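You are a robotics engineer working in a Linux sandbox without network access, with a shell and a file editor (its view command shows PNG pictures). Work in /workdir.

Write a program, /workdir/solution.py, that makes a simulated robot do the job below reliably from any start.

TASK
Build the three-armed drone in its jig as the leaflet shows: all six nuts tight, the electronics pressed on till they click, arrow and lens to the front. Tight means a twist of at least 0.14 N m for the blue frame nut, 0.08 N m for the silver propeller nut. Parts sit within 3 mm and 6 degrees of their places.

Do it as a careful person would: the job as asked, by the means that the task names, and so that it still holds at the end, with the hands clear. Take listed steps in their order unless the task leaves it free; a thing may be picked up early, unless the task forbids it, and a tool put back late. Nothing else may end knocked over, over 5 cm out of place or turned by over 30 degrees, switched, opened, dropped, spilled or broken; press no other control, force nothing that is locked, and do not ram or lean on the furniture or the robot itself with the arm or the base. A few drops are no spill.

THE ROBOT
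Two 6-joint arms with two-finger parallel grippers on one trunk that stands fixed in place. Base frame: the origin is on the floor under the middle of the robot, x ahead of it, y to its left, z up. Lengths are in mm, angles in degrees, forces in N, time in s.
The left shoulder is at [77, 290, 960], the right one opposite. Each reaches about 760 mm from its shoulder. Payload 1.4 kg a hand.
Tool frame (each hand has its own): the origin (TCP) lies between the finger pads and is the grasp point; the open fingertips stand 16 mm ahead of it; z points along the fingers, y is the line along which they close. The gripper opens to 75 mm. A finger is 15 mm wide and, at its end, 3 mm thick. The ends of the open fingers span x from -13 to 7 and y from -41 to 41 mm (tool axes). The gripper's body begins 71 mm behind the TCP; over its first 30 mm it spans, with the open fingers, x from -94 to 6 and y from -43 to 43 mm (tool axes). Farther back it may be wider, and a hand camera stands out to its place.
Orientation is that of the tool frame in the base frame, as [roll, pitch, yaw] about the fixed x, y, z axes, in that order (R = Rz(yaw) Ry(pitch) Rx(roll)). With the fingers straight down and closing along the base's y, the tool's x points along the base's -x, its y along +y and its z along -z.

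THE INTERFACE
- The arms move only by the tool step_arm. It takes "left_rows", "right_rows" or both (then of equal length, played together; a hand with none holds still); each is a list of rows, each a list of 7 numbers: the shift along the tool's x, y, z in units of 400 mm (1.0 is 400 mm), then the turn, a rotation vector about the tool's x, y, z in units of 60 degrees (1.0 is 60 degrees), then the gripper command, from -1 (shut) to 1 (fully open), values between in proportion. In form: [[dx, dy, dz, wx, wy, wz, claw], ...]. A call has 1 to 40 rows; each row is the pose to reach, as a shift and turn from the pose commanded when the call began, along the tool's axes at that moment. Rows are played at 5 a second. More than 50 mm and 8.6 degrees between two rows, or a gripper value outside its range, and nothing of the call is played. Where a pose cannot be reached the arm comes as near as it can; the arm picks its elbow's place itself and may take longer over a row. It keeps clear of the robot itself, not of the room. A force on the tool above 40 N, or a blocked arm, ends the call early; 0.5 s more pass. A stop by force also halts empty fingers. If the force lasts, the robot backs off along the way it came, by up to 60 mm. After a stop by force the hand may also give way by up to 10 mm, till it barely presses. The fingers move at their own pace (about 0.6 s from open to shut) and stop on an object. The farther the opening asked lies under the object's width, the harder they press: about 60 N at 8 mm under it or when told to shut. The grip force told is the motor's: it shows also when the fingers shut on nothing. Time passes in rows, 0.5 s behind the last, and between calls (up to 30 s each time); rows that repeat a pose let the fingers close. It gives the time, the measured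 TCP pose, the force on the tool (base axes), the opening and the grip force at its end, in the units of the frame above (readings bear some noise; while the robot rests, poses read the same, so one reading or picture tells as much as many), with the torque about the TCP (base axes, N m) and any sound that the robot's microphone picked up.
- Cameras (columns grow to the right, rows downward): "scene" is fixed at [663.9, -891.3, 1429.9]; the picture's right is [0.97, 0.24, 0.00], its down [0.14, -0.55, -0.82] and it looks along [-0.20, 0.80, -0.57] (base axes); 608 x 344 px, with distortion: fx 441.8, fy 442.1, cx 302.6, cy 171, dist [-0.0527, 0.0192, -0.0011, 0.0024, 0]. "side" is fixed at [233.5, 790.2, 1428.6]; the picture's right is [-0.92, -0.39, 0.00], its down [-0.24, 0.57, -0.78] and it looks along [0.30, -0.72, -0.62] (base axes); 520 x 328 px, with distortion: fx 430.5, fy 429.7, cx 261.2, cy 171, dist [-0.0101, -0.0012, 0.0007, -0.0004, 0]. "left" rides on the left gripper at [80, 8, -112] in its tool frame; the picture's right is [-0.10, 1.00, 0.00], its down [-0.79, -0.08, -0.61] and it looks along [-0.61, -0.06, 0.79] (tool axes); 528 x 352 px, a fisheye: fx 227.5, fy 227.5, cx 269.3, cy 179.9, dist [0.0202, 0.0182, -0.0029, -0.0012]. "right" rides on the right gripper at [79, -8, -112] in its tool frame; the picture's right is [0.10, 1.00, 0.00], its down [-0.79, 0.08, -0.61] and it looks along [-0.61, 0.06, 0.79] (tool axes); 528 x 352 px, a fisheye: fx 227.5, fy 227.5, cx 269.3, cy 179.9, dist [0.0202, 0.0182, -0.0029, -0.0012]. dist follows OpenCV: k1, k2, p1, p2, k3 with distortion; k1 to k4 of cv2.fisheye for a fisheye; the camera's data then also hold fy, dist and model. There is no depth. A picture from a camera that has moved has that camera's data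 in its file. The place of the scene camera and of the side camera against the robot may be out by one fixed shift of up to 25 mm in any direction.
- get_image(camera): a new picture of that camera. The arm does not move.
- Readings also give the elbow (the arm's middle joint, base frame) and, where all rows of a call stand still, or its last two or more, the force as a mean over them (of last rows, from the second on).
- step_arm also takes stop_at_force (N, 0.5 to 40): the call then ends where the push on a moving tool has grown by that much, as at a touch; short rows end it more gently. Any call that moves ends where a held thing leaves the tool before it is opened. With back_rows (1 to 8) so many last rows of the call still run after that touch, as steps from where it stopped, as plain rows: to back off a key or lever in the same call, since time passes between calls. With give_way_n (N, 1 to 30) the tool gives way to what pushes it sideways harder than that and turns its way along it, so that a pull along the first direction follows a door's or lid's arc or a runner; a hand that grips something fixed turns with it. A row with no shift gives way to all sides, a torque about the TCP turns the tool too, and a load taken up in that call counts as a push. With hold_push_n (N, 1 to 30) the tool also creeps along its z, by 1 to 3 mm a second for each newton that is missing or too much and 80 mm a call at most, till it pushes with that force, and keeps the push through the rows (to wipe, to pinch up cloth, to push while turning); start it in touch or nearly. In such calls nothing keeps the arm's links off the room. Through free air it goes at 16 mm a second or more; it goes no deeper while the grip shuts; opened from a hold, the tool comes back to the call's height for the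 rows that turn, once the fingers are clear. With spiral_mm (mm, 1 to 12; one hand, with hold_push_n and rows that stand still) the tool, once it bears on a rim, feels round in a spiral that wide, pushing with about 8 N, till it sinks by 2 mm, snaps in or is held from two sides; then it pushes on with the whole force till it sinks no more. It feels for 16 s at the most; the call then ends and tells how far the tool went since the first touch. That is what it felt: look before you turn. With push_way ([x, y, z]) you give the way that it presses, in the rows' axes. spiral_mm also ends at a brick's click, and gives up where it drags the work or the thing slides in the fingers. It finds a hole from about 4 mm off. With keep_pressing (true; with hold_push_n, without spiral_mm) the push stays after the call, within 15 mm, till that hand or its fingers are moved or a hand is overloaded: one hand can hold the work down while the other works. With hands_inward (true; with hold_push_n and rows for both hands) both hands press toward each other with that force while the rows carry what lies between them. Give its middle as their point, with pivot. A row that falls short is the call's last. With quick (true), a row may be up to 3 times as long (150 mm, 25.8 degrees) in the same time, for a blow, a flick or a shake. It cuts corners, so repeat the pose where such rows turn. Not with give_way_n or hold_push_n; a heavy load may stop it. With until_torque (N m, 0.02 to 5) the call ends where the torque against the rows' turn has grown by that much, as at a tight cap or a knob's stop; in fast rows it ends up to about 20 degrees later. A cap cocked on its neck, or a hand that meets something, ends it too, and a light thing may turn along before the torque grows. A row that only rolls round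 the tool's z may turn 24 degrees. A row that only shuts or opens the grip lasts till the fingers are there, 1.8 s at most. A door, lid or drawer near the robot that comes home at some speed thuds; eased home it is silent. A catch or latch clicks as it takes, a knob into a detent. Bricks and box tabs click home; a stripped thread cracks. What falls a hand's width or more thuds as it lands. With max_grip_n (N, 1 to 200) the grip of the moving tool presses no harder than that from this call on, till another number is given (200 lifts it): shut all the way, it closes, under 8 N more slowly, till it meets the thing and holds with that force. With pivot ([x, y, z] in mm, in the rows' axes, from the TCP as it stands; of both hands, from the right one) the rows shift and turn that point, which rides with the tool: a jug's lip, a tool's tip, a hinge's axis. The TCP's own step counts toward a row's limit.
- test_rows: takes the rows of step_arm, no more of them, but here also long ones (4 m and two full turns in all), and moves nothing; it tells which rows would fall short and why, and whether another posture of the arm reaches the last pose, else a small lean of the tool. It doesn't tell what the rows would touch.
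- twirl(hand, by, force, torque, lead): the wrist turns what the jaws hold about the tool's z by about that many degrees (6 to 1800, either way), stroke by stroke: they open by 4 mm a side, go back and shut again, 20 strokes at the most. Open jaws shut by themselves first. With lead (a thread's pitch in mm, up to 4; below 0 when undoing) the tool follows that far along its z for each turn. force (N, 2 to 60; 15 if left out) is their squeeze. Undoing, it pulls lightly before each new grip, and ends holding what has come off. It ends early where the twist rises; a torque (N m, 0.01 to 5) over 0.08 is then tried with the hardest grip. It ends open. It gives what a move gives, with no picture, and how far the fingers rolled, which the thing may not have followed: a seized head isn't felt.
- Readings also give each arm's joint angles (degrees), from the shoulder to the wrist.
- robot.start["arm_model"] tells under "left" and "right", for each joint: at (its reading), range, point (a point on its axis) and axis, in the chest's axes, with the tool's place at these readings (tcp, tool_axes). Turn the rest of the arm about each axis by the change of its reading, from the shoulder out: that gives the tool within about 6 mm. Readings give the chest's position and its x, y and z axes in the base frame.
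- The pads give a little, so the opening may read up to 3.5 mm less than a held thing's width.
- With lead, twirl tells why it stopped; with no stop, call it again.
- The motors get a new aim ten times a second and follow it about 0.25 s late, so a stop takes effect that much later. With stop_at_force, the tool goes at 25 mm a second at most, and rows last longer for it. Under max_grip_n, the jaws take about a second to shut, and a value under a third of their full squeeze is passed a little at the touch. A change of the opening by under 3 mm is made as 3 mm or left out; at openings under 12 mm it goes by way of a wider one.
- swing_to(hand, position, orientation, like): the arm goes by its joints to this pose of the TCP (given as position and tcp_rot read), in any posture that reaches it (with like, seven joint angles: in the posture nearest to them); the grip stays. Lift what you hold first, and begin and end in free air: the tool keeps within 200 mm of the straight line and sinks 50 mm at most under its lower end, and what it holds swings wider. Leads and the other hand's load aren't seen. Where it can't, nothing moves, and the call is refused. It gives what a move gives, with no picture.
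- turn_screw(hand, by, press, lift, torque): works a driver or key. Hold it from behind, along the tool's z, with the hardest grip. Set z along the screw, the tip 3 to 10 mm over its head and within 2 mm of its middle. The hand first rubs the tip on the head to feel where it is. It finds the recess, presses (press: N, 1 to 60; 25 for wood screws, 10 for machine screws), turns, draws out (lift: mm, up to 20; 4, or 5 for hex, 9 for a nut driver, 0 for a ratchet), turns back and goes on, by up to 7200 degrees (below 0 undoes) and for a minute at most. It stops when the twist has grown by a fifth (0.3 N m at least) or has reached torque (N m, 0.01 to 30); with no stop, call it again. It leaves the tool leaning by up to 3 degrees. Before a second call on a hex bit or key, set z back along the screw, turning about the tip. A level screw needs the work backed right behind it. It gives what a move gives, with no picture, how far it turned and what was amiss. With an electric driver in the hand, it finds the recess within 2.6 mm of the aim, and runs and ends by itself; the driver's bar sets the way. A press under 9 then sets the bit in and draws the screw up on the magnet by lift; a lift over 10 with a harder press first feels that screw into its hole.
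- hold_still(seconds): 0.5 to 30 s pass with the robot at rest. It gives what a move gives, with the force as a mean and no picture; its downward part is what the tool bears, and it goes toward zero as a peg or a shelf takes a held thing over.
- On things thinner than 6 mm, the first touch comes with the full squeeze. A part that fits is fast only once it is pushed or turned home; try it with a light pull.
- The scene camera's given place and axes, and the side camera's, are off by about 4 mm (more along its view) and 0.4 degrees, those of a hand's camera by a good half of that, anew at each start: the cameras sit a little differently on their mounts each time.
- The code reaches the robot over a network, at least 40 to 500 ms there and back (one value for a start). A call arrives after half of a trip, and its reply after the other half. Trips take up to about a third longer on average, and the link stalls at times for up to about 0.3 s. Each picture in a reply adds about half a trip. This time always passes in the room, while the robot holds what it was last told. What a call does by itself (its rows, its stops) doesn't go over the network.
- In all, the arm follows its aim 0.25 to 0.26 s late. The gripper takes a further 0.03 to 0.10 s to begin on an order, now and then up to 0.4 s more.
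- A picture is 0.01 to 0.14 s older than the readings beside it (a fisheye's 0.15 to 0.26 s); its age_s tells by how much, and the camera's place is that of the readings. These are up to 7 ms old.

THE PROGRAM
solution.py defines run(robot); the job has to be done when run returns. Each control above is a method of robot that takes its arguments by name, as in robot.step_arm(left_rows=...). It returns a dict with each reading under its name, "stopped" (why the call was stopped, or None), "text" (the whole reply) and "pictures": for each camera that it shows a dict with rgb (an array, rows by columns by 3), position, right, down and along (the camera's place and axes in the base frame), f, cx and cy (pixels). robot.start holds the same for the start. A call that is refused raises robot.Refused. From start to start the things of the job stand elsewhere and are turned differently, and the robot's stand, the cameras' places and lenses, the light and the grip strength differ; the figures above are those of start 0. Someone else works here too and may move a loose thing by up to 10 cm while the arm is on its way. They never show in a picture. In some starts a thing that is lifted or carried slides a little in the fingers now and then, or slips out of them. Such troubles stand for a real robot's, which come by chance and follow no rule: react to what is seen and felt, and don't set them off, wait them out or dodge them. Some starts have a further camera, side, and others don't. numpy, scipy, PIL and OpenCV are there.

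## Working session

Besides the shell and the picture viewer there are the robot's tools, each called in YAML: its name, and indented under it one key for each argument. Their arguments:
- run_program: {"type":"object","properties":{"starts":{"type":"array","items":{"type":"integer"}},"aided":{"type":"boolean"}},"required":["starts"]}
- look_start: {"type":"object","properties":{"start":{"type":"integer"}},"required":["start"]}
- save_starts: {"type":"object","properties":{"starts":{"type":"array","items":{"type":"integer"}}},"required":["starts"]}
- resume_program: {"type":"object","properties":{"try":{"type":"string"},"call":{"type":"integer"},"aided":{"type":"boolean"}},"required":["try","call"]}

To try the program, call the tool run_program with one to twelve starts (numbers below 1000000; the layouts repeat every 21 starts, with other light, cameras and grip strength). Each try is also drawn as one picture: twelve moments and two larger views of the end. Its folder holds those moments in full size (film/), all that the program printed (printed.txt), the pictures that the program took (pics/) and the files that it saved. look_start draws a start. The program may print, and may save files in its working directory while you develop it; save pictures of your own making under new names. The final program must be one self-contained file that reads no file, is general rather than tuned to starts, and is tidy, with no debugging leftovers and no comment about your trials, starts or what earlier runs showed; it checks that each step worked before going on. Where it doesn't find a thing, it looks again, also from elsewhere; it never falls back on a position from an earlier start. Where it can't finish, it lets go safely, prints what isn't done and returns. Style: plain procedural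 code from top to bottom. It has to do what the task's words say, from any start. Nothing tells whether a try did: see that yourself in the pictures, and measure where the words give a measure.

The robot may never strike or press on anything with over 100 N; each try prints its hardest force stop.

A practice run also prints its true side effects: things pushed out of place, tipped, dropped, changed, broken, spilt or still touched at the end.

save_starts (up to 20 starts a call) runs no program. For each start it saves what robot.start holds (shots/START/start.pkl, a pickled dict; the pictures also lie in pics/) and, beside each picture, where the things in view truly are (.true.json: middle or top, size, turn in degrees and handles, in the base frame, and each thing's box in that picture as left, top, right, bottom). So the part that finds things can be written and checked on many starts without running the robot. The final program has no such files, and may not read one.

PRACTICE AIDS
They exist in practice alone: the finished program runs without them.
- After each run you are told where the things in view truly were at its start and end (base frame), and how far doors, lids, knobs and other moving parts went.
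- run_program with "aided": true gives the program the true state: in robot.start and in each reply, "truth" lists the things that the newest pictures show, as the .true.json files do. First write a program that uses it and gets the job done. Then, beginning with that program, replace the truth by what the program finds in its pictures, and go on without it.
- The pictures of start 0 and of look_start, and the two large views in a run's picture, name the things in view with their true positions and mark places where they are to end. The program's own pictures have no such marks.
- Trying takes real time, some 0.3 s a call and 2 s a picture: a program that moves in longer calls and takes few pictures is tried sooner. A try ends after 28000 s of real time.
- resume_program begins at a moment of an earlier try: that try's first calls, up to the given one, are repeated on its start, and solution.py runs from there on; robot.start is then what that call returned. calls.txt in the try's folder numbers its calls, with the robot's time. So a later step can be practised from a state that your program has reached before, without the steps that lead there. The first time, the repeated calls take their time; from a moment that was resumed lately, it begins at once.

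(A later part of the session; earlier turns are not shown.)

resume_program:
  try: "029_start0"
  call: 459
  aided: true

```text
start 0: the program ran to its end; ended at 1981 s after 613 calls; force stops 0; side effects: none; picture: runs/033_start0/film.png
truly, at the start (base frame, mm): motor arm middle [349.0, -254.0, 764.0], turned -105.0 degrees; orange propeller middle [556.0, -216.0, 746.0], turned 111.0 degrees; motor arm middle [423.0, -230.0, 764.0], turned -88.0 degrees; orange propeller middle [608.0, -314.0, 746.0], turned -2.0 degrees; motor arm middle [469.0, -222.0, 764.0], turned -90.0 degrees; orange propeller middle [489.0, -362.0, 744.0], turned -12.0 degrees; upper frame plate middle [711.0, 297.0, 760.0], turned -105.0 degrees; blue frame nut middle [425.0, 155.0, 748.0], turned -6.0 degrees; blue frame nut middle [338.0, 118.0, 748.0], turned -95.0 degrees; blue frame nut middle [363.0, 173.0, 748.0], turned -94.0 degrees; silver propeller nut middle [536.0, -98.0, 751.0], turned -99.0 degrees; silver propeller nut middle [568.0, -138.0, 751.0], turned 36.0 degrees; silver propeller nut middle [678.0, 97.0, 751.0], turned 160.0 degrees; flight controller middle [410.0, 349.0, 749.0], turned 18.0 degrees; flight battery middle [443.0, 225.0, 751.0], turned -77.0 degrees; nose camera middle [348.0, -105.0, 752.0], turned 141.0 degrees
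truly, at the end (base frame, mm): motor arm middle [477.0, 100.0, 795.0], turned 87.0 degrees; orange propeller middle [621.0, 22.0, 804.0], turned 0.0 degrees; motor arm middle [570.0, 23.0, 795.0], turned -1.0 degrees; orange propeller middle [480.0, 150.0, 804.0], turned 73.0 degrees; motor arm middle [475.0, -51.0, 795.0], turned -89.0 degrees; orange propeller middle [476.0, -101.0, 804.0], turned 107.0 degrees; upper frame plate middle [468.0, 25.0, 801.0], turned -90.0 degrees; blue frame nut middle [474.0, -19.0, 792.0], turned -119.0 degrees; blue frame nut middle [539.0, 24.0, 792.0], turned 150.0 degrees; blue frame nut middle [475.0, 69.0, 792.0], turned -148.0 degrees; silver propeller nut middle [536.0, -98.0, 751.0], turned -99.0 degrees; silver propeller nut middle [568.0, -138.0, 751.0], turned 36.0 degrees; silver propeller nut middle [480.0, 150.0, 818.0], turned -154.0 degrees; flight controller middle [477.0, 25.0, 793.0], turned -91.0 degrees; flight battery middle [433.0, 25.0, 795.0], turned -91.0 degrees; nose camera middle [395.0, 31.0, 798.0], turned -90.0 degrees
```

```bash
cd /workdir; python dev/sm.py 033; grep -E "DUMP seat|PLAN|misfit|corner|hold|unloaded|heard|CHECK|TRUTH|SETBACK|blocked|TOP|out of reach" runs/033_start0/log.txt | cut -c1-170 | head -130
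```

```text
== 033_start0 
 7@459 t849: battery L1...ppppp ck0.65
 8@493 t906: controller L-2...pppppp ck0.86
 9@529 t973: camera L2...ppppp ck0.64
 10@572 t1056: receiver L-6(stage) receiver L-2~..~.pppp ck0.75
 11@629 t1153: antenna R3.....ppppp ck0.63
 12@676 t1232: GPS R-3.....ppppp. ck0.73ppppp ck0.86
 13@736 t1329: prop R-8(stage) prop L-4................ ck0.83
 14@824 t1492: prop R-4~......~.~. ck0.21 ck0.32 ck0.32 ck0.32 [!propeller is not on its seat 874] prop R-8(stage)~ prop R-4..... ck0.85
 15@925 t1673: prop R-15(stage)~ prop L-11~......... ck0.8
 16@991 t1798: prop nut L1...... ck0.63 stroke L195 ck0.41
 TIME 1679.19 cpu 115.41 sim 1980.8
DUMP seat7 459 t 849.8
PLAN battery left 1.09 True (0, 90, 10, 4)
   TRUTH flight battery [-32.78 200.36   8.  ] [54.0, 28.0, 18.0] -77.13 {'tilt': 0, 'foot_top_z': [742.0, 760.0]}
  corner [np.float64(4.3), np.float64(3.4), np.float64(5.0), np.float64(5.0)] [-0.99  1.01  0.  ]
  misfit 475 [-1.42 -1.46 -7.1  -1.11  0.27 -0.35] F [-0.6 -0.5 -0.2] lag [1.07 1.02 2.62] at [-38.71   0.38  53.85]
  misfit 478 [-0.14  0.28 -7.42 -0.79 -0.05 -0.08] F [-1.1 -0.1  0.1] lag [1.27 0.75 1.75] at [-39.95  -1.39  54.14]
  misfit 483 [ 0.12 -1.87 -0.85 -0.84 -0.44  0.29] F [-1.2  0.5  3. ] lag [ 9.79 -6.32 12.08] at [-42.01   2.54  45.46]
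HEARD 488 900.2 ['heard: snap']
  unloaded [ 0.89 -0.61 -1.29  0.1  -0.09 -0.08] [-2.7  1.3  2.7]
CHECK battery 0.65 [-0.69 -0.79 -0.86 -0.8   3.27 -0.11]
   TRUTH flight battery [-42.23   0.38  52.  ] [54.0, 28.0, 18.0] -91.13 {'tilt': 0, 'foot_top_z': [786.0, 804.0]}
DUMP seat8 493 t 906.0
PLAN controller left -2.11 True (0, 270, 20, 2.5)
   TRUTH flight controller [-65.51 324.43   6.  ] [34.0, 34.0, 14.0] 17.87 {'tilt': 0, 'foot_top_z': [742.0, 756.0]}
  corner [np.float64(4.7), np.float64(3.3), np.float64(5.0), np.float64(5.0)] [-1.  1.  0.]
  misfit 510 [ -2.76  -1.88 -10.4   -1.57   0.76  -0.5 ] F [-0.4  0.2  0.6] lag [2.03 0.3  5.16] at [ 6.96  0.14 56.93]
  misfit 513 [ 0.57  0.54 -7.81  0.26  0.03  0.19] F [-1.3  0.5 -1.1] lag [1.77 0.63 3.53] at [ 3.63 -2.35 54.38]
  misfit 518 [ 0.21 -0.57 -0.08  0.29 -0.63  0.26] F [-0.9  0.6  3.7] lag [10.3  -8.99 16.25] at [ 1.89  0.47 44.58]
HEARD 524 967.3 ['heard: snap']
  unloaded [ 0.4  -1.62 -0.31  0.   -0.09 -0.16] [0.  0.1 1.4]
CHECK controller 0.86 [-0.3  -0.2  -0.33 -0.1   0.43  0.91]
   TRUTH flight controller [ 1.77  0.28 50.  ] [34.0, 34.0, 14.0] -91.13 {'tilt': 0, 'foot_top_z': [786.0, 800.0]}
DUMP seat9 529 t 973.2
PLAN camera left 2.13 True (0, 0, 10, 5.5)
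   TRUTH nose camera [-128.52 -129.43    9.  ] [19.0, 26.0, 21.0] 140.87 {'tilt': 0, 'foot_top_z': [742.0, 763.0]}
  corner [np.float64(5.0), np.float64(3.6), np.float64(5.0), np.float64(5.0)] [ 1.    1.   -0.01]
  misfit 548 [ -3.16   0.05 -11.09   0.29   0.65  -0.3 ] F [0.  0.7 1.3] lag [ 2.99 -0.36  4.63] at [-73.56   4.79  57.9 ]
  misfit 551 [ 0.04  0.31 -7.91 -0.4   0.75 -0.05] F [ 2.2 -1.1  0.5] lag [ 2.17 -0.92  4.59] at [-76.72   4.62  54.73]
  misfit 556 [ 0.28 -0.68  0.25  0.11  0.38 -0.22] F [ 0.8 -1.9  3.9] lag [ 2.76 -6.89 10.32] at [-75.42   7.22  44.47]
  hold 1 37.68 10.75
  holding lag [20.49 20.91 43.21  7.5  -3.77  0.17] F [-2.2 -0.8 10.3] T [ 0.12 -0.13 -0.1 ] w 21.4
HEARD 565 1046.7 ['heard: snap']
HEARD 566 1048.7 ['heard: pop']
  unloaded [-0.5  -1.01  0.43 -0.2   0.3  -0.12] [ 0.3 -0.4  2.2]
CHECK camera 0.64 [ 0.71 -0.74 -2.82 -1.73  2.38 -1.04]
   TRUTH nose camera [-81.22   5.47  55.  ] [19.0, 26.0, 21.0] -90.13 {'tilt': 0, 'foot_top_z': [787.0, 808.0]}
DUMP seat10 572 t 1056.1
PLAN receiver left -5.87 False (1, 90, 55, 7.5)
   TRUTH silver propeller nut [201.93  71.84   8.  ] [16.0, 16.0, 19.0] 159.87 {'tilt': 0, 'foot_top_z': [742.0, 761.0]}
PLAN receiver left -2.12 True (0, 0, 31, 2.5)
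   TRUTH silver propeller nut [201.93  71.84   8.  ] [16.0, 16.0, 19.0] 159.87 {'tilt': 0, 'foot_top_z': [742.0, 761.0]}
  corner [np.float64(5.0), np.float64(5.0), np.float64(5.0), np.float64(5.0)] [0.99 1.01 0.  ]
  misfit 612 [ -3.53  -1.23 -11.92  -0.04  -2.39   0.32] F [ 1.4 -0.2  0.1] lag [ 1.81 -0.07  5.56] at [40.34 14.75 58.41]
  misfit 615 [-0.28  0.16 -7.05 -0.11 -0.9   0.05] F [-0.2 -0.3  0.1] lag [ 2.14 -0.63  5.28] at [37.13 13.35 53.34]
  misfit 620 [ 0.13 -0.52 -0.77  0.17  0.56 -0.39] F [-1.6 -0.4  2.7] lag [ 11.09 -12.45  19.23] at [38.38 15.72 45.06]
HEARD 624 1147.9 ['heard: snap']
  unloaded [ 0.5   0.6  -0.64 -0.17  0.1  -0.01] [ 0.3 -0.2  3.1]
CHECK receiver 0.75 [-0.17 -0.27 -1.11 -1.35  2.29 -2.11]
DUMP seat11 629 t 1153.5
PLAN antenna right 2.88 True (0, 0, 31, 7.5)
   TRUTH silver propeller nut [  59.5  -122.85    8.  ] [16.0, 16.0, 19.0] -99.13 {'tilt': 0, 'foot_top_z': [742.0, 761.0]}
  misfit 648 [  1.71   0.9  -10.39   0.27   0.12  -0.  ] F [0.2 0.5 0. ] lag [-1.3  -0.61  1.71] at [-78.95 -21.88  57.02]
  misfit 651 [  0.76  -0.74 -13.94  -0.21  -0.34   0.  ] F [-1.9 -1.1  0.3] lag [-1.42 -0.47 -0.22] at [-77.97 -20.31  60.41]
  misfit 654 [-2.85  1.35 -9.41  0.04  0.54 -0.  ] F [-0.6 -1.2  4.5] lag [ 0.44 -1.1   7.44] at [-74.3  -22.4   56.02]
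  misfit 657 [ 0.74  0.34 -3.53 -0.27  0.11  0.  ] F [-0.2  0.5  0.4] lag [-0.74 -1.03  1.77] at [-77.93 -21.4   50.2 ]
  misfit 660 [-0.22 -0.24 -2.45 -0.36  0.23  0.  ] F [-1.  -0.1  2.9] lag [-0.21 -0.78  7.57] at [-76.94 -20.92  49.04]
  hold 0 51.66 13.83
  holding lag [ 22.89 -16.94  37.74  -5.63  -5.11  -0.1 ] F [ 0.6  0.8 13.5] T [ 0.04 -0.04 -0.07] w 21.8
HEARD 669 1223.0 ['heard: snap']
  unloaded [-0.61 -0.51 -1.31 -0.02  0.11  0.7 ] [-0.9 -0.8  2.5]
CHECK antenna 0.63 [-0.56 -0.15 -0.58  0.19  1.24  0.  ]
DUMP seat12 676 t 1232.0
PLAN GPS right -3.06 True (0, 0, 49, 7.5)
   TRUTH silver propeller nut [201.93  71.84   8.  ] [16.0, 16.0, 19.0] 159.87 {'tilt': 0, 'foot_top_z': [742.0, 761.0]}
  misfit 697 [ -3.94  -1.04 -11.68   0.46   1.28   0.  ] F [0.2 0.  1.2] lag [-1.27  0.63  1.75] at [ 42.63 -18.06  78.52]
  misfit 700 [ -0.88   0.81 -13.79  -0.24  -0.21   0.  ] F [-0.7  0.3  0.4] lag [ 0.12 -0.25  2.36] at [ 39.65 -19.88  80.82]
  misfit 703 [ 0.18 -0.1  -8.3  -0.08 -0.12 -0.  ] F [-0.7 -0.2  1.8] lag [-0.95  0.71  5.57] at [ 38.54 -19.07  75.15]
  misfit 706 [-0.17  0.03 -8.91 -0.12  0.17  0.  ] F [-2.6 -0.4  2.6] lag [-0.22 -0.11  6.19] at [ 38.94 -19.3   75.69]
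  misfit 709 [-0.47 -0.38 -8.94 -0.18  0.11  0.  ] F [-1.4 -1.5  3.2] lag [ 0.16 -0.03  6.38] at [ 39.27 -18.88  75.68]
HEARD 714 1296.9 ['stops so far: 1', 'stopped in row 4 (right hand): the arm was blocked; the commanded pose is now the measured one']
  unloaded [-2.66 -0.8  -6.71 -0.17  0.88  0.16] [1.2 0.2 1.1]
  misfit 718 [ 0.8  -0.05 -2.18 -0.3   0.34  0.  ] F [1.2 0.2 1.1] lag [5.55 4.2  6.6 ] at [ 37.04 -19.57  69.12]
CHECK GPS 0.73 [ 0.29 -0.06 -1.38 -0.62 -0.05  0.  ]
TOP PRESS left
HEARD 732 1324.9 ['heard: snap', 'stops so far: 1']
  unloaded [ 0.3   4.   -2.99 -0.01  1.17  0.16] [0.  0.3 0. ]
CHECK GPS 0.86 [ 0.64 -0.57 -0.78  0.25 -0.27 -0.  ]
DUMP seat13 736 t 1329.2
PLAN propeller right -7.9 False (0, 0, 20, 4)
   TRUTH orange propeller [ 131.02 -339.01    3.  ] [101.0, 14.0, 8.0] -2.13 {'tilt': 0, 'foot_top_z': [742.0, 750.0]}
PLAN propeller left -3.66 True (0, 0, 0, 2.5)
   TRUTH orange propeller [-79.02  91.46   3.  ] [101.0, 14.0, 8.0] 59.87 {'tilt': 0, 'foot_top_z': [742.0, 750.0]}
  misfit 773 [ 30.2  -40.75 -36.1   -2.94  -6.69   6.02] F [-7.8 13.1  1.3] lag [-26.78  35.28  13.05] at [-26.17 166.68  90.48]
  misfit 776 [ 15.25 -17.7  -22.42  -0.9   -4.2    4.98] F [-10.2  17.7   2.4] lag [-45.62  48.8    7.27] at [-11.77 143.54  77.01]
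  misfit 779 [  7.14 -14.05 -21.28  -2.2   -2.56   2.2 ] F [-11.   19.8   3.3] lag [-51.29  53.57   2.9 ] at [ -3.9  139.83  76.02]
  misfit 782 [  3.61  -9.1  -16.4   -1.88  -1.5    1.4 ] F [-10.2  20.6   6.3] lag [-52.57  53.96   4.84] at [ -0.38 134.79  71.23]
  misfit 785 [  1.74  -8.21 -15.97  -2.69  -2.03   0.83] F [-9.4 21.4  6. ] lag [-54.28  58.27   4.08] at [  1.39 133.75  70.84]
  misfit 788 [  1.89  -8.41 -12.79  -2.88  -2.01   0.8 ] F [-11.3  23.6  12.8] lag [-54.87  58.88  17.93] at [  1.05 133.83  67.49]
  misfit 791 [  0.51  -8.61 -15.05  -4.14  -2.1    0.13] F [-14.5  23.5   5.9] lag [-55.27  63.86   3.1 ] at [  2.64 134.02  69.57]
  misfit 794 [  1.01  -8.47 -13.82  -3.82  -2.42   0.25] F [-12.8  23.6  11.7] lag [-55.74  63.99  19.06] at [  2.14 133.94  68.47]
  misfit 797 [ -2.3   -8.35 -17.07  -4.72  -2.5    0.32] F [-11.2  24.7   6.2] lag [-53.07  68.56   4.86] at [  5.54 133.64  71.79]
  misfit 800 [ -2.12  -8.21 -17.26  -5.29  -2.65   0.18] F [-10.2  24.8   8.6] lag [-52.13  72.68   4.79] at [  5.42 133.49  72.1 ]
  misfit 803 [ -1.99  -8.27 -17.3   -5.93  -2.8   -0.34] F [-11.4  25.7   8.4] lag [-51.46  76.52   4.83] at [  5.41 133.48  72.18]
  misfit 808 [ -3.17  -0.16 -25.95   0.55   0.3   -0.72] F [-0.5  0.4  1.2] lag [2.53 5.17 5.66] at [  7.01 125.57  80.8 ]
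  misfit 811 [ -1.41   0.53 -24.84  -0.04   0.31   0.06] F [0.4 0.  0.3] lag [4.19 4.87 7.41] at [  5.35 124.75  79.75]
  misfit 814 [  0.31   0.63 -21.42  -0.36  -0.15   0.14] F [-0.7  0.3  1. ] lag [3.12 4.3  5.07] at [  3.47 124.7   75.99]
  misfit 817 [  0.03   0.93 -14.28   0.21  -0.19   0.08] F [0.  0.8 0.8] lag [3.54 4.94 6.15] at [  3.7  124.37  68.98]
  misfit 820 [-0.35  0.84 -2.27  0.23 -0.47  0.19] F [-1.3  0.2  4.2] lag [ 3.66  4.27 11.45] at [  3.97 124.42  57.01]
CHECK propeller 0.83 [-0.23 -0.19 -1.96 -0.71 -0.79  0.31]
   TRUTH orange propeller [  3.05 125.28  61.  ] [101.0, 14.0, 8.0] 71.87 {'tilt': 0, 'foot_top_z': [800.0, 808.0]}
DUMP seat14 824 t 1492.5
PLAN propeller right -4.18 True (0, 0, 0, 2.5)
   TRUTH orange propeller [  11.91 -386.74    1.  ] [101.0, 14.0, 8.0] -12.13 {'tilt': 0, 'foot_top_z': [740.0, 748.0]}
  misfit 841 [  3.33  -4.65 -26.59  -1.62  -0.25   0.63] F [-0.9  0.6 -0.8] lag [-0.2   1.82  3.97] at [  -1.11 -121.91   81.47]
  misfit 844 [ -0.03   0.48 -23.48  -0.14  -0.42   0.16] F [-0.4  0.  -0.6] lag [-0.18  1.26  4.4 ] at [   1.96 -126.96   78.72]
  misfit 847 [  3.03  -0.76 -21.22   0.53   0.    -0.14] F [-0.6  2.1  6.4] lag [-2.63  2.08 10.56] at [  -0.67 -125.83   76.14]
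  misfit 850 [ -2.3    0.98 -20.85   0.37   0.13  -0.17] F [-0.5  1.1  4.6] lag [-0.33  1.17 11.25] at [   4.32 -127.47   76.17]
  misfit 853 [  0.74   0.16 -20.87   0.5    0.61   0.13] F [1.  0.4 5.2] lag [-1.57  1.16 11.37] at [   1.83 -126.86   76.03]
  misfit 856 [ -0.69   1.66 -12.56   0.61  -0.11   0.32] F [-0.7  0.  -1.2] lag [-0.41  0.25  3.45] at [   3.32 -128.16   67.89]
  misfit 859 [ -3.68  -0.09  -4.89   4.56   8.67 -11.77] F [-0.4  0.9  6. ] lag [-0.5   1.07 12.54] at [   6.42 -126.37   60.24]
  misfit 863 [ -0.04   1.42  -2.39  10.81  -2.03 -12.08] F [-0.1  1.   4.7] lag [ 0.84  0.46 12.64] at [   3.11 -127.65   57.85]
CHECK propeller 0.21 [0. 0. 0. 0. 0. 0.]
   TRUTH orange propeller [   1.49 -126.72   61.  ] [101.0, 14.0, 8.0] 135.87 {'tilt': 0, 'foot_top_z': [800.0, 808.0]}
CHECK propeller 0.32 [  0.18  -0.15  -0.16  -0.44   1.1  -11.85]
   TRUTH orange propeller [   1.49 -126.72   61.  ] [101.0, 14.0, 8.0] 135.87 {'tilt': 0, 'foot_top_z': [800.0, 808.0]}
CHECK propeller 0.32 [ -0.25  -0.51  -0.23  -0.31   0.77 -11.92]
   TRUTH orange propeller [   1.49 -126.72   61.  ] [101.0, 14.0, 8.0] 135.87 {'tilt': 0, 'foot_top_z': [800.0, 808.0]}
CHECK propeller 0.32 [ -0.17  -0.21   0.07  -0.48   0.78 -11.84]
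   TRUTH orange propeller [   1.49 -126.72   61.  ] [101.0, 14.0, 8.0] 135.87 {'tilt': 0, 'foot_top_z': [800.0, 808.0]}
SETBACK the propeller is not on its seat 874
PLAN propeller right -8.04 False (0, 0, 0, 2.5)
   TRUTH orange propeller [   1.49 -126.72   61.  ] [101.0, 14.0, 8.0] 135.87 {'tilt': 0, 'foot_top_z': [800.0, 808.0]}
PLAN propeller right -4.02 True (0, 0, 0, 2.5)
   TRUTH orange propeller [ -59.64 -183.58    3.  ] [101.0, 14.0, 8.0] 121.87 {'tilt': 0, 'foot_top_z': [742.0, 750.0]}
  misfit 909 [  1.42  -1.56 -23.71  -1.01  -0.23   0.55] F [-0.2  0.4  0.5] lag [-0.2   0.81  2.27] at [   2.19 -124.72   78.89]
  misfit 912 [  0.04  -1.56 -23.77  -0.7   -0.21   0.08] F [0.1 0.4 0.8] lag [-0.17  1.91  3.24] at [   3.65 -124.7    79.03]
  misfit 915 [ -0.29  -0.29 -23.97  -0.26  -0.03   0.18] F [ 0.1 -0.3  0.4] lag [0.05 1.68 3.95] at [   4.03 -125.96   79.23]
  misfit 918 [  0.3   -0.49 -14.16   0.17  -0.08  -0.07] F [-0.4  0.7  0.3] lag [-0.23  2.39  3.33] at [   3.33 -125.7    69.46]
  misfit 921 [-0.3  -0.22 -2.04  0.01 -0.32 -0.32] F [-0.3  0.1  4. ] lag [0.17 1.82 8.44] at [   3.79 -125.96   57.23]
CHECK propeller 0.85 [-0.49 -0.07 -1.97 -1.05  0.9  -0.45]
```

```bash
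cd /workdir && wc -l src/*.py && ls dev runs | head -120
```

```text
   56 src/a_base.py
   79 src/b_solids.py
   95 src/c_models.py
  238 src/d_vision.py
   47 src/e_kinematics.py
  237 src/f_motion.py
  141 src/g_finding.py
  292 src/h_planning.py
  339 src/i_handling.py
  133 src/j_survey.py
  153 src/k_build.py
 1810 total
dev:
P.json
P1.json
SS.pkl
ba.pkl
ba.py
cal0.pkl
e1.py
e2.py
e3.py
fba.py
geo.py
kcal.py
kin.py
layouts.py
ld.py
lib0.py
lib1.py
lint.py
near.pkl
nut_on.pkl
plate0.pkl
pm.py
pnp0.py
pv.py
sm.py
sub.py
survey_cal.pkl
turned.pkl
view.py
x1.py
x10.py
x11.py
x12.py
x13.py
x14.py
x15.py
x16.py
x17.py
x18.py
x19.py
x2.py
x20.py
x21.py
x22.py
x3.py
x4.py
x5.py
x6.py
x7.py
x8.py
x9.py
xlib.py
xlib2.py

runs:
002_start1
003_start0
004_start0
005_start2
005_start3
005_start6
006_start0
007_start0
008_start0
008_start5
009_start3
010_start0
011_start0
012_start0
013_start0
014_start0
015_start0
016_start0
017_start0
018_start0
019_start0
020_start0
021_start0
021_start2
021_start3
021_start6
022_start0
022_start1
022_start13
022_start16
022_start17
022_start18
022_start19
022_start2
022_start4
022_start5
022_start8
022_start9
023_start0
023_start18
023_start8
024_start0
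024_start1
024_start4
024_start9
025_start1
026_start0
026_start1
026_start4
026_start9
027_start0
027_start1
027_start4
027_start9
028_start9
029_start0
029_start1
029_start2
029_start4
029_start9
030_start0
031_start0
032_start0
033_start0
```

```bash
cd /workdir && cat runs/033_start0/log.txt | cut -c1-220 | sed -n 1,220p
```

```text
DUMP seat7 459 t 849.8
PLAN battery left 1.09 True (0, 90, 10, 4)
    sight [0.67] [466.] [-0.5  -0.55  0.29 -0.14  0.05  0.24]
take battery left (0, 90, 10, 4) 0.77 [-0.21  1.75  2.21 -0.02  0.41  0.02] [443.14 227.9  744.58]
   TRUTH flight battery [-32.78 200.36   8.  ] [54.0, 28.0, 18.0] -77.13 {'tilt': 0, 'foot_top_z': [742.0, 760.0]}
  miss [-1.81  2.77 -1.4 ] 0.7 None 8.34
  miss [-0.66 -0.15  8.28] 0.71 1.58 8.33
  miss [-0.82 -0.89  0.03] 0.76 1.58 8.25
  width 27.1 [-0.67 -1.01  0.08 -0.01  0.16 -0.08]
    held [-0.2   0.19 -0.16 -0.01  0.11  0.23] 0.65
DUMP held7 470 t 867.0
  corner [np.float64(4.3), np.float64(3.4), np.float64(5.0), np.float64(5.0)] [-0.99  1.01  0.  ]
  watch [265.87 -53.49 788.91] [ 0.47 -3.94 -0.39 -0.46  0.03  0.5 ]
    sight [0.71 0.66] [1273.  635.] [ 0.41  1.77 -0.45  0.13  0.09  0.1 ] [ 0.77 -2.04 -0.43 -0.56 -0.09 -0.12]
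    depth 0.6 110.0 1.51
    held [-0.91 -0.24  1.09 -0.24  1.02 -0.42] 0.62
    drone [ 0.05  0.16  0.17 -0.05  0.23 -0.66]
  misfit 475 [-1.42 -1.46 -7.1  -1.11  0.27 -0.35] F [-0.6 -0.5 -0.2] lag [1.07 1.02 2.62] at [-38.71   0.38  53.85]
    sight [0.71 0.65] [1283.  632.] [ 0.37  1.16 -0.54  0.16  0.03  0.1 ] [ 0.58 -1.49 -0.47 -0.45 -0.12 -0.06]
    depth 0.6 112.0 0.11
    held [ 0.06  0.02  0.05 -0.11  0.59 -0.07] 0.65
    drone [ 0.06  0.13  0.17 -0.05  0.23 -0.6 ]
  misfit 478 [-0.14  0.28 -7.42 -0.79 -0.05 -0.08] F [-1.1 -0.1  0.1] lag [1.27 0.75 1.75] at [-39.95  -1.39  54.14]
    sight [0.7  0.64] [1318.  619.] [-0.31 -0.77  0.39 -0.04 -0.16 -0.06] [ 0.43 -1.1  -0.17 -0.29 -0.04  0.01]
    depth 0.42 70.0 -0.96
    held [ 0.66  0.11 -0.73  0.02 -0.03  0.46] 0.58
    drone [-0.11  0.15  0.16 -0.1   0.12 -0.58]
  misfit 483 [ 0.12 -1.87 -0.85 -0.84 -0.44  0.29] F [-1.2  0.5  3. ] lag [ 9.79 -6.32 12.08] at [-42.01   2.54  45.46]
  press 5 [-0.1  -0.6  -0.2  -0.1  -0.1  -0.08] [-0.6  0.4  3.7]
  press 8 [-0.38 -0.72 -1.2   0.2   0.2  -0.25] [-1.1  0.9  6.5]
  press 11 [-0.4 -0.2 -1.7  0.   0.  -0.1] [-0.2  0.1 10.3]
  press 14 [-0.6   0.   -2.41  0.1   0.2  -0.15] [-0.2 -0.2 12.5]
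HEARD 488 900.2 ['heard: snap']
  press 17 [-0.4  -0.3  -3.69  0.2   0.11 -0.23] [-2.5  0.9 14.1]
  unloaded [ 0.89 -0.61 -1.29  0.1  -0.09 -0.08] [-2.7  1.3  2.7]
    sight [0.73 0.67] [1245.  741.] [-0.33  0.22 -1.18  0.06  0.09 -0.06] [-0.02 -0.91 -0.08 -0.21 -0.1  -0.09]
    drone [ 0.26  0.29  0.14 -0.11  0.25 -0.53]
CHECK battery 0.65 [-0.69 -0.79 -0.86 -0.8   3.27 -0.11]
   TRUTH flight battery [-42.23   0.38  52.  ] [54.0, 28.0, 18.0] -91.13 {'tilt': 0, 'foot_top_z': [786.0, 804.0]}
DUMP seat8 493 t 906.0
PLAN controller left -2.11 True (0, 270, 20, 2.5)
    sight [0.71] [687.] [ 0.1  -1.4   1.27 -0.93 -0.31 -0.14]
take controller left (0, 270, 20, 2.5) 0.91 [-1.1   0.35  0.81 -0.45  0.28 -0.17] [408.51 350.41 743.33]
   TRUTH flight controller [-65.51 324.43   6.  ] [34.0, 34.0, 14.0] 17.87 {'tilt': 0, 'foot_top_z': [742.0, 756.0]}
  miss [-2.5   0.98  0.83] 0.78 None 7.17
  miss [-1.48  0.73  7.09] 0.63 0.68 7.13
  miss [ 2.12 -0.91  0.3 ] 0.67 0.68 7.09
  width 32.7 [-1.73 -1.54  0.29 -0.34 -0.38 -0.29]
    held [-0.36  0.2  -0.15  0.03 -0.62  0.04] 0.65
DUMP held8 505 t 929.4
  corner [np.float64(4.7), np.float64(3.3), np.float64(5.0), np.float64(5.0)] [-1.  1.  0.]
  watch [340.93 -55.06 862.17] [-1.15 -2.72  0.79 -0.43 -0.17  0.44]
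    sight [0.72 0.7 ] [1678.  769.] [ 0.82  1.37 -0.52  0.48 -0.22  0.28] [-0.7  -0.3  -0.26  0.05 -0.08  0.  ]
    depth 0.73 131.0 0.3
    held [ 0.13 -0.12  0.22 -0.2   0.95 -0.25] 0.78
    drone [ 0.46 -0.2   0.15 -0.11  0.14 -0.43]
  misfit 510 [ -2.76  -1.88 -10.4   -1.57   0.76  -0.5 ] F [-0.4  0.2  0.6] lag [2.03 0.3  5.16] at [ 6.96  0.14 56.93]
    sight [0.72 0.72] [1671.  758.] [ 0.43  0.18  0.51  0.45 -0.18  0.08] [-0.64 -0.21 -0.18  0.04 -0.13  0.  ]
    depth 0.75 131.0 0.02
    held [-0.07 -0.01 -0.01 -0.05 -0.35  0.13] 0.76
    drone [ 0.43 -0.29  0.15 -0.17  0.17 -0.45]
  misfit 513 [ 0.57  0.54 -7.81  0.26  0.03  0.19] F [-1.3  0.5 -1.1] lag [1.77 0.63 3.53] at [ 3.63 -2.35 54.38]
    sight [0.73 0.68] [1795.  715.] [ 0.2  -0.89  0.67  0.18 -0.13  0.09] [-0.54 -0.19 -0.06  0.01 -0.12 -0.04]
    depth 0.55 97.0 -0.08
    held [ 0.01  0.03 -0.09  0.08 -0.08 -0.04] 0.73
    drone [-0.02 -0.22  0.14 -0.19  0.13 -0.39]
  misfit 518 [ 0.21 -0.57 -0.08  0.29 -0.63  0.26] F [-0.9  0.6  3.7] lag [10.3  -8.99 16.25] at [ 1.89  0.47 44.58]
  press 5 [ 0.88  0.6   0.49 -0.19 -0.18  0.08] [ 1.7 -1.1  4.5]
  press 8 [-0.3   0.   -1.2   0.1   0.1  -0.14] [-2.1  1.3  7.8]
  press 11 [ 0.1   0.5  -1.51  0.1   0.19 -0.08] [-0.4  0.8 10. ]
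  press 14 [ 0.49  1.41 -2.09  0.2   0.19  0.12] [ 0.3 -1.2 14.8]
  press 17 [-0.1   1.31 -2.67  0.3   0.2  -0.08] [ 0.5 -0.9 16.6]
HEARD 524 967.3 ['heard: snap']
  press 20 [-0.69  1.22 -4.54  0.59  0.29 -0.02] [-2.1  1.3 19.2]
  unloaded [ 0.4  -1.62 -0.31  0.   -0.09 -0.16] [0.  0.1 1.4]
    sight [0.71 0.69] [1721.  867.] [-0.63  0.02 -0.96  0.31  0.06 -0.  ] [-0.22  0.26 -0.23 -0.09 -0.05 -0.04]
    drone [ 0.36 -0.31  0.12 -0.21  0.2  -0.46]
CHECK controller 0.86 [-0.3  -0.2  -0.33 -0.1   0.43  0.91]
   TRUTH flight controller [ 1.77  0.28 50.  ] [34.0, 34.0, 14.0] -91.13 {'tilt': 0, 'foot_top_z': [786.0, 800.0]}
DUMP seat9 529 t 973.2
PLAN camera left 2.13 True (0, 0, 10, 5.5)
    sight [0.65] [105.] [-0.14  0.94 -0.67  0.32  0.22  0.43]
take camera left (0, 0, 10, 5.5) 0.85 [ 0.64 -2.    2.01 -0.38  0.28  3.99] [ 346.44 -109.9   743.78]
   TRUTH nose camera [-128.52 -129.43    9.  ] [19.0, 26.0, 21.0] 140.87 {'tilt': 0, 'foot_top_z': [742.0, 763.0]}
  miss [-0.4  -0.86 -2.81] 0.83 None 7.7
  miss [-0.35  3.14  7.71] 0.8 -1.97 7.73
  miss [ 0.06  2.03 -2.23] 0.79 -1.97 7.73
  miss [ 0.46 -1.54  1.24] 0.81 -1.97 7.71
  width 18.2 [-1.11  1.33 -1.05  0.06  0.18 -0.17]
    held [-0.81  0.07 -0.7  -0.07  0.31  0.01] 0.75
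DUMP held9 543 t 997.7
  corner [np.float64(5.0), np.float64(3.6), np.float64(5.0), np.float64(5.0)] [ 1.    1.   -0.01]
  watch [ 358.84 -101.42  786.09] [ 0.09 -5.01 -0.93 -0.43  0.24  0.89]
    sight [0.76 0.71] [1079.  747.] [ 0.86  0.69 -0.09  0.13 -0.05  0.06] [ 1.06  0.7   0.77  0.23 -0.2  -0.04]
    depth 0.54 104.0 -0.68
    held [ 0.12  0.11 -0.75  0.01 -0.37 -0.02] 0.6
    drone [ 0.52 -0.19  0.08 -0.01  0.27 -0.6 ]
  misfit 548 [ -3.16   0.05 -11.09   0.29   0.65  -0.3 ] F [0.  0.7 1.3] lag [ 2.99 -0.36  4.63] at [-73.56   4.79  57.9 ]
    sight [0.74 0.69] [1024.  713.] [ 0.88  0.72 -0.24  0.2  -0.03  0.16] [ 0.82  0.52  0.56  0.21 -0.08 -0.01]
    depth 0.59 111.0 0.67
    held [-0.55  0.09  0.42 -0.28 -0.58  0.1 ] 0.68
    drone [ 0.58 -0.13  0.09 -0.05  0.25 -0.58]
  misfit 551 [ 0.04  0.31 -7.91 -0.4   0.75 -0.05] F [ 2.2 -1.1  0.5] lag [ 2.17 -0.92  4.59] at [-76.72   4.62  54.73]
    sight [0.77 0.67] [1060.  688.] [-0.83 -1.82 -0.56 -0.14  0.24 -0.39] [ 0.52  0.38  0.61  0.13 -0.04  0.08]
    depth 0.51 82.0 -0.48
    held [-0.03  0.01 -0.53  0.04 -1.09 -0.08] 0.57
    drone [ 0.65 -0.05  0.07  0.01  0.13 -0.57]
  misfit 556 [ 0.28 -0.68  0.25  0.11  0.38 -0.22] F [ 0.8 -1.9  3.9] lag [ 2.76 -6.89 10.32] at [-75.42   7.22  44.47]
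  hold 1 37.68 10.75
  holding lag [20.49 20.91 43.21  7.5  -3.77  0.17] F [-2.2 -0.8 10.3] T [ 0.12 -0.13 -0.1 ] w 21.4
  press 5 [ 0.08 -0.1  -0.28 -0.2   0.4  -0.02] [ 0.3 -1.3  4. ]
  press 8 [-0.8  -1.01 -0.86 -0.11  0.4  -0.11] [ 0.7 -0.9  7.2]
  press 11 [-0.7  -0.4  -1.66 -0.01  0.5  -0.1 ] [ 0.  -0.3  9. ]
  press 14 [-0.41  0.31 -2.34  0.09  0.5   0.01] [-0.6 -0.9 14.2]
HEARD 565 1046.7 ['heard: snap']
  press 17 [-0.91  0.11 -3.04  0.09  0.5  -0.09] [-0.4 -0.4 15.3]
HEARD 566 1048.7 ['heard: pop']
  unloaded [-0.5  -1.01  0.43 -0.2   0.3  -0.12] [ 0.3 -0.4  2.2]
    sight [0.77 0.61] [1279. 1506.] [-0.82 -0.66 -0.97  0.    0.07 -0.16] [ 0.7   0.3   0.56  0.41 -0.02 -0.08]
    drone [ 0.52 -0.16  0.06 -0.35  0.18  0.2 ]
CHECK camera 0.64 [ 0.71 -0.74 -2.82 -1.73  2.38 -1.04]
   TRUTH nose camera [-81.22   5.47  55.  ] [19.0, 26.0, 21.0] -90.13 {'tilt': 0, 'foot_top_z': [787.0, 808.0]}
DUMP seat10 572 t 1056.1
PLAN receiver left -5.87 False (1, 90, 55, 7.5)
    sight [0.67] [950.] [ 1.2  -0.37  2.97 -0.49 -0.22  0.11]
take receiver left (1, 90, 55, 7.5) 0.96 [-2.01  0.34  0.65 -2.01  0.84 -1.11] [681.08 136.58 742.61]
   TRUTH silver propeller nut [201.93  71.84   8.  ] [16.0, 16.0, 19.0] 159.87 {'tilt': 0, 'foot_top_z': [742.0, 761.0]}
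  miss [-5.86 11.03 -0.47] 0.51 None 4.05
  miss [-0.47 -5.55  4.02] 0.42 -2.59 4.0
  miss [ 1.6  -2.91 -2.48] 0.38 -2.59 4.0
  miss [ 3.1  -4.55  0.91] 0.43 -2.59 4.01
  miss [-0.89  0.36 -0.39] 0.36 -2.59 4.0
  width 12.5 [ 0.71 -0.66 -0.36  1.02  0.23  0.63]
    held [-0.13  0.05 -0.1   0.09  0.01  0.06] 0.45
  put down [ 2.85 -1.78  3.34 -0.51 -0.29 -0.04] [-1.6  0.2  2.7]
    sight [0.76] [1363.] [-0.61 -1.19  0.88 -0.32  0.08 -0.31]
  found receiver 0.96 0.85 [582.46 133.05 741.97] 14.05 0.53
PLAN receiver left -2.12 True (0, 0, 31, 2.5)
    sight [0.72] [781.] [-0.61 -1.37 -0.9  -0.05 -0.04  0.02]
take receiver left (0, 0, 31, 2.5) 1.0 [ 0.17 -0.31  0.33 -0.73 -0.13  1.16] [582.64 132.74 742.31]
   TRUTH silver propeller nut [201.93  71.84   8.  ] [16.0, 16.0, 19.0] 159.87 {'tilt': 0, 'foot_top_z': [742.0, 761.0]}
  miss [-2.24  1.37 -1.32] 0.75 None 6.72
  miss [-0.23  0.73  6.73] 0.91 0.39 6.7
  miss [ 2.65  0.52 -0.88] 0.87 0.39 6.72
  miss [-1.93  0.61 -1.11] 0.83 0.39 6.71
  width 16.8 [ 2.04  1.07  0.04 -0.32  0.19 -0.2 ]
    held [-0.79 -0.21 -0.64  0.09  0.07 -0.05] 0.88
DUMP held10 607 t 1117.5
  corner [np.float64(5.0), np.float64(5.0), np.float64(5.0), np.float64(5.0)] [0.99 1.01 0.  ]
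  watch [ 562.09 -120.98  823.64] [ 0.85  2.24  3.97 -0.42 -0.12  1.07]
    sight [0.73 0.7 ] [1912. 1480.] [ 0.88  0.95  1.09  0.28 -0.18  0.14] [-0.1   1.62  0.61  0.25 -0.29  0.15]
    slid [ 0.75  0.53 -1.14  0.    2.6   0.01] 0.9
    depth 0.49 42.0 2.3
    held [-0.4   0.52  0.86 -0.02  2.88  0.1 ] 0.9
    drone [ 0.28 -0.15 -0.02 -0.   -0.03  0.28]
  misfit 612 [ -3.53  -1.23 -11.92  -0.04  -2.39   0.32] F [ 1.4 -0.2  0.1] lag [ 1.81 -0.07  5.56] at [40.34 14.75 58.41]
    sight [0.76 0.69] [2019. 1485.] [ 0.29  1.01 -0.29  0.23 -0.16  0.06] [-0.16  1.15  0.42  0.11 -0.19  0.09]
    depth 0.5 39.0 0.41
    held [-0.04  0.07  0.26 -0.01  0.95  0.01] 0.81
    drone [ 0.23 -0.17  0.   -0.04  0.1   0.29]
  misfit 615 [-0.28  0.16 -7.05 -0.11 -0.9   0.05] F [-0.2 -0.3  0.1] lag [ 2.14 -0.63  5.28] at [37.13 13.35 53.34]
    sight [0.73 0.68] [2081. 1457.] [ 0.63 -0.09  0.88 -0.32 -0.33  0.19] [-0.03  0.83  0.56  0.13 -0.17  0.17]
    slid [ 0.04 -0.09 -0.36  0.04 -0.88 -0.07] 0.71
    depth 0.27 9.0 -0.4
    held [ 0.27 -0.14 -0.69  0.09 -1.02 -0.16] 0.71
    drone [ 0.35 -0.09  0.05 -0.02  0.06  0.24]
  misfit 620 [ 0.13 -0.52 -0.77  0.17  0.56 -0.39] F [-1.6 -0.4  2.7] lag [ 11.09 -12.45  19.23] at [38.38 15.72 45.06]
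  press 5 [ 0.02  0.19 -0.22 -0.01  0.3   0.  ] [-0.7  0.1  3.7]
  press 8 [ 0.11  1.5  -0.83 -0.01  0.31 -0.1 ] [ 0.6 -1.1  8.7]
  press 11 [-0.77  1.4  -1.91  0.15  0.61 -0.09] [-0.1  0.3 11.1]
HEARD 624 1147.9 ['heard: snap']
  press 14 [-2.03  1.5  -3.83  0.29  1.31 -0.18] [ 0.8 -0.1 12.3]
  unloaded [ 0.5   0.6  -0.64 -0.17  0.1  -0.01] [ 0.3 -0.2  3.1]
    sight [0.76 0.71] [1906. 1472.] [-1.6  -1.59 -0.96  0.13  0.02 -0.4 ] [ 0.11  0.58  0.76 -0.04 -0.12  0.11]
    drone [ 0.17  0.23  0.02 -0.01  0.12  0.22]
CHECK receiver 0.75 [-0.17 -0.27 -1.11 -1.35  2.29 -2.11]
DUMP seat11 629 t 1153.5
PLAN antenna right 2.88 True (0, 0, 31, 7.5)
    sight [0.75] [966.] [ 0.31 -0.45  0.09 -0.08 -0.28  0.09]
take antenna right (0, 0, 31, 7.5) 0.94 [-0.8  -0.69  1.36 -0.27 -0.6  -0.3 ] [593.58 -56.64 743.51]
   TRUTH silver propeller nut [  59.5  -122.85    8.  ] [16.0, 16.0, 19.0] -99.13 {'tilt': 0, 'foot_top_z': [742.0, 761.0]}
  miss [-2.05  0.31 -0.57] 0.91 None 35.32
  miss [-0.68 -1.02 -1.56] 0.89 None 35.34
  miss [1.38 0.2  1.56] 0.82 None 35.34
  miss [ 0.03  0.75 -0.94] 0.87 None 35.35
  width 14.5 [ 0.28  0.72  0.92  0.01 -0.04  1.12]
    held [ 0.16  0.62 -0.25 -0.17  0.37  0.12] 0.89
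DUMP held11 643 t 1174.3
  watch [402.7  147.61 814.25] [-0.88 -1.94  3.86 -0.51  0.05 -0.1 ]
    sight [0.7  0.72] [1556. 1338.] [-0.61  0.28 -1.1  -0.13  0.15  0.4 ] [ 0.36  0.66  0.47 -0.18 -0.08  0.27]
    depth 0.72 89.0 1.46
    held [-0.27 -0.2   0.59 -0.26  0.28  0.14] 0.7
    drone [ 0.39  0.11  0.04 -0.03  0.29  0.04]
  misfit 648 [  1.71   0.9  -10.39   0.27   0.12  -0.  ] F [0.2 0.5 0. ] lag [-1.3  -0.61  1.71] at [-78.95 -21.88  57.02]
    sight [0.68 0.72] [1582. 1315.] [ 0.01  0.66  1.37  0.27 -0.28  0.42] [ 0.15  0.48  0.24 -0.1  -0.15  0.22]
    depth 0.47 94.0 -1.1
    held [ 0.77 -0.16 -1.16  0.02  0.45 -0.01] 0.65
    drone [ 0.46  0.14 -0.02 -0.01  0.21  0.1 ]
  misfit 651 [  0.76  -0.74 -13.94  -0.21  -0.34   0.  ] F [-1.9 -1.1  0.3] lag [-1.42 -0.47 -0.22] at [-77.97 -20.31  60.41]
    sight [0.67 0.72] [1581. 1316.] [-0.2  -0.4  -0.92 -0.16  0.15  0.28] [ 0.32  0.37  0.2  -0.16  0.1   0.15]
    depth 0.73 85.0 1.56
    held [-0.88  0.05  1.24  0.   -0.58 -0.02] 0.67
    drone [ 0.54  0.11  0.07 -0.1   0.16  0.14]
  misfit 654 [-2.85  1.35 -9.41  0.04  0.54 -0.  ] F [-0.6 -1.2  4.5] lag [ 0.44 -1.1   7.44] at [-74.3  -22.4   56.02]
    sight [0.68 0.72] [1552. 1300.] [-0.15 -0.6  -1.02 -0.12  0.09  0.16] [ 0.15  0.32  0.01 -0.1  -0.02  0.09]
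    depth 0.69 83.0 0.39
    held [ 0.39  0.13 -0.21 -0.22  0.44  0.14] 0.66
    drone [ 0.45 -0.01  0.04 -0.08  0.23  0.07]
  misfit 657 [ 0.74  0.34 -3.53 -0.27  0.11  0.  ] F [-0.2  0.5  0.4] lag [-0.74 -1.03  1.77] at [-77.93 -21.4   50.2 ]
    sight [0.68 0.73] [1548. 1279.] [-0.06 -0.36 -0.49 -0.06 -0.03  0.23] [ 0.17  0.28  0.01 -0.13  0.04  0.05]
    depth 0.65 79.0 0.57
    held [-0.23 -0.05  0.16 -0.07 -0.14  0.02] 0.7
    drone [ 0.49  0.08  0.07 -0.05  0.17  0.21]
  misfit 660 [-0.22 -0.24 -2.45 -0.36  0.23  0.  ] F [-1.  -0.1  2.9] lag [-0.21 -0.78  7.57] at [-76.94 -20.92  49.04]
  hold 0 51.66 13.83
  holding lag [ 22.89 -16.94  37.74  -5.63  -5.11  -0.1 ] F [ 0.6  0.8 13.5] T [ 0.04 -0.04 -0.07] w 21.8
  press 5 [-0.82 -0.82 -0.59 -0.01 -0.09  0.7 ] [0.2 0.7 6.5]
  press 8 [-1.41 -0.72 -1.4  -0.1   0.    0.84] [0.  1.  8.7]
  press 11 [-2.01 -1.32 -2.   -0.11  0.2   0.94] [-0.6 -0.8 10. ]
  press 14 [-2.29 -1.5  -2.82 -0.3   0.49  0.94] [-0.2  0.9 13.3]
```

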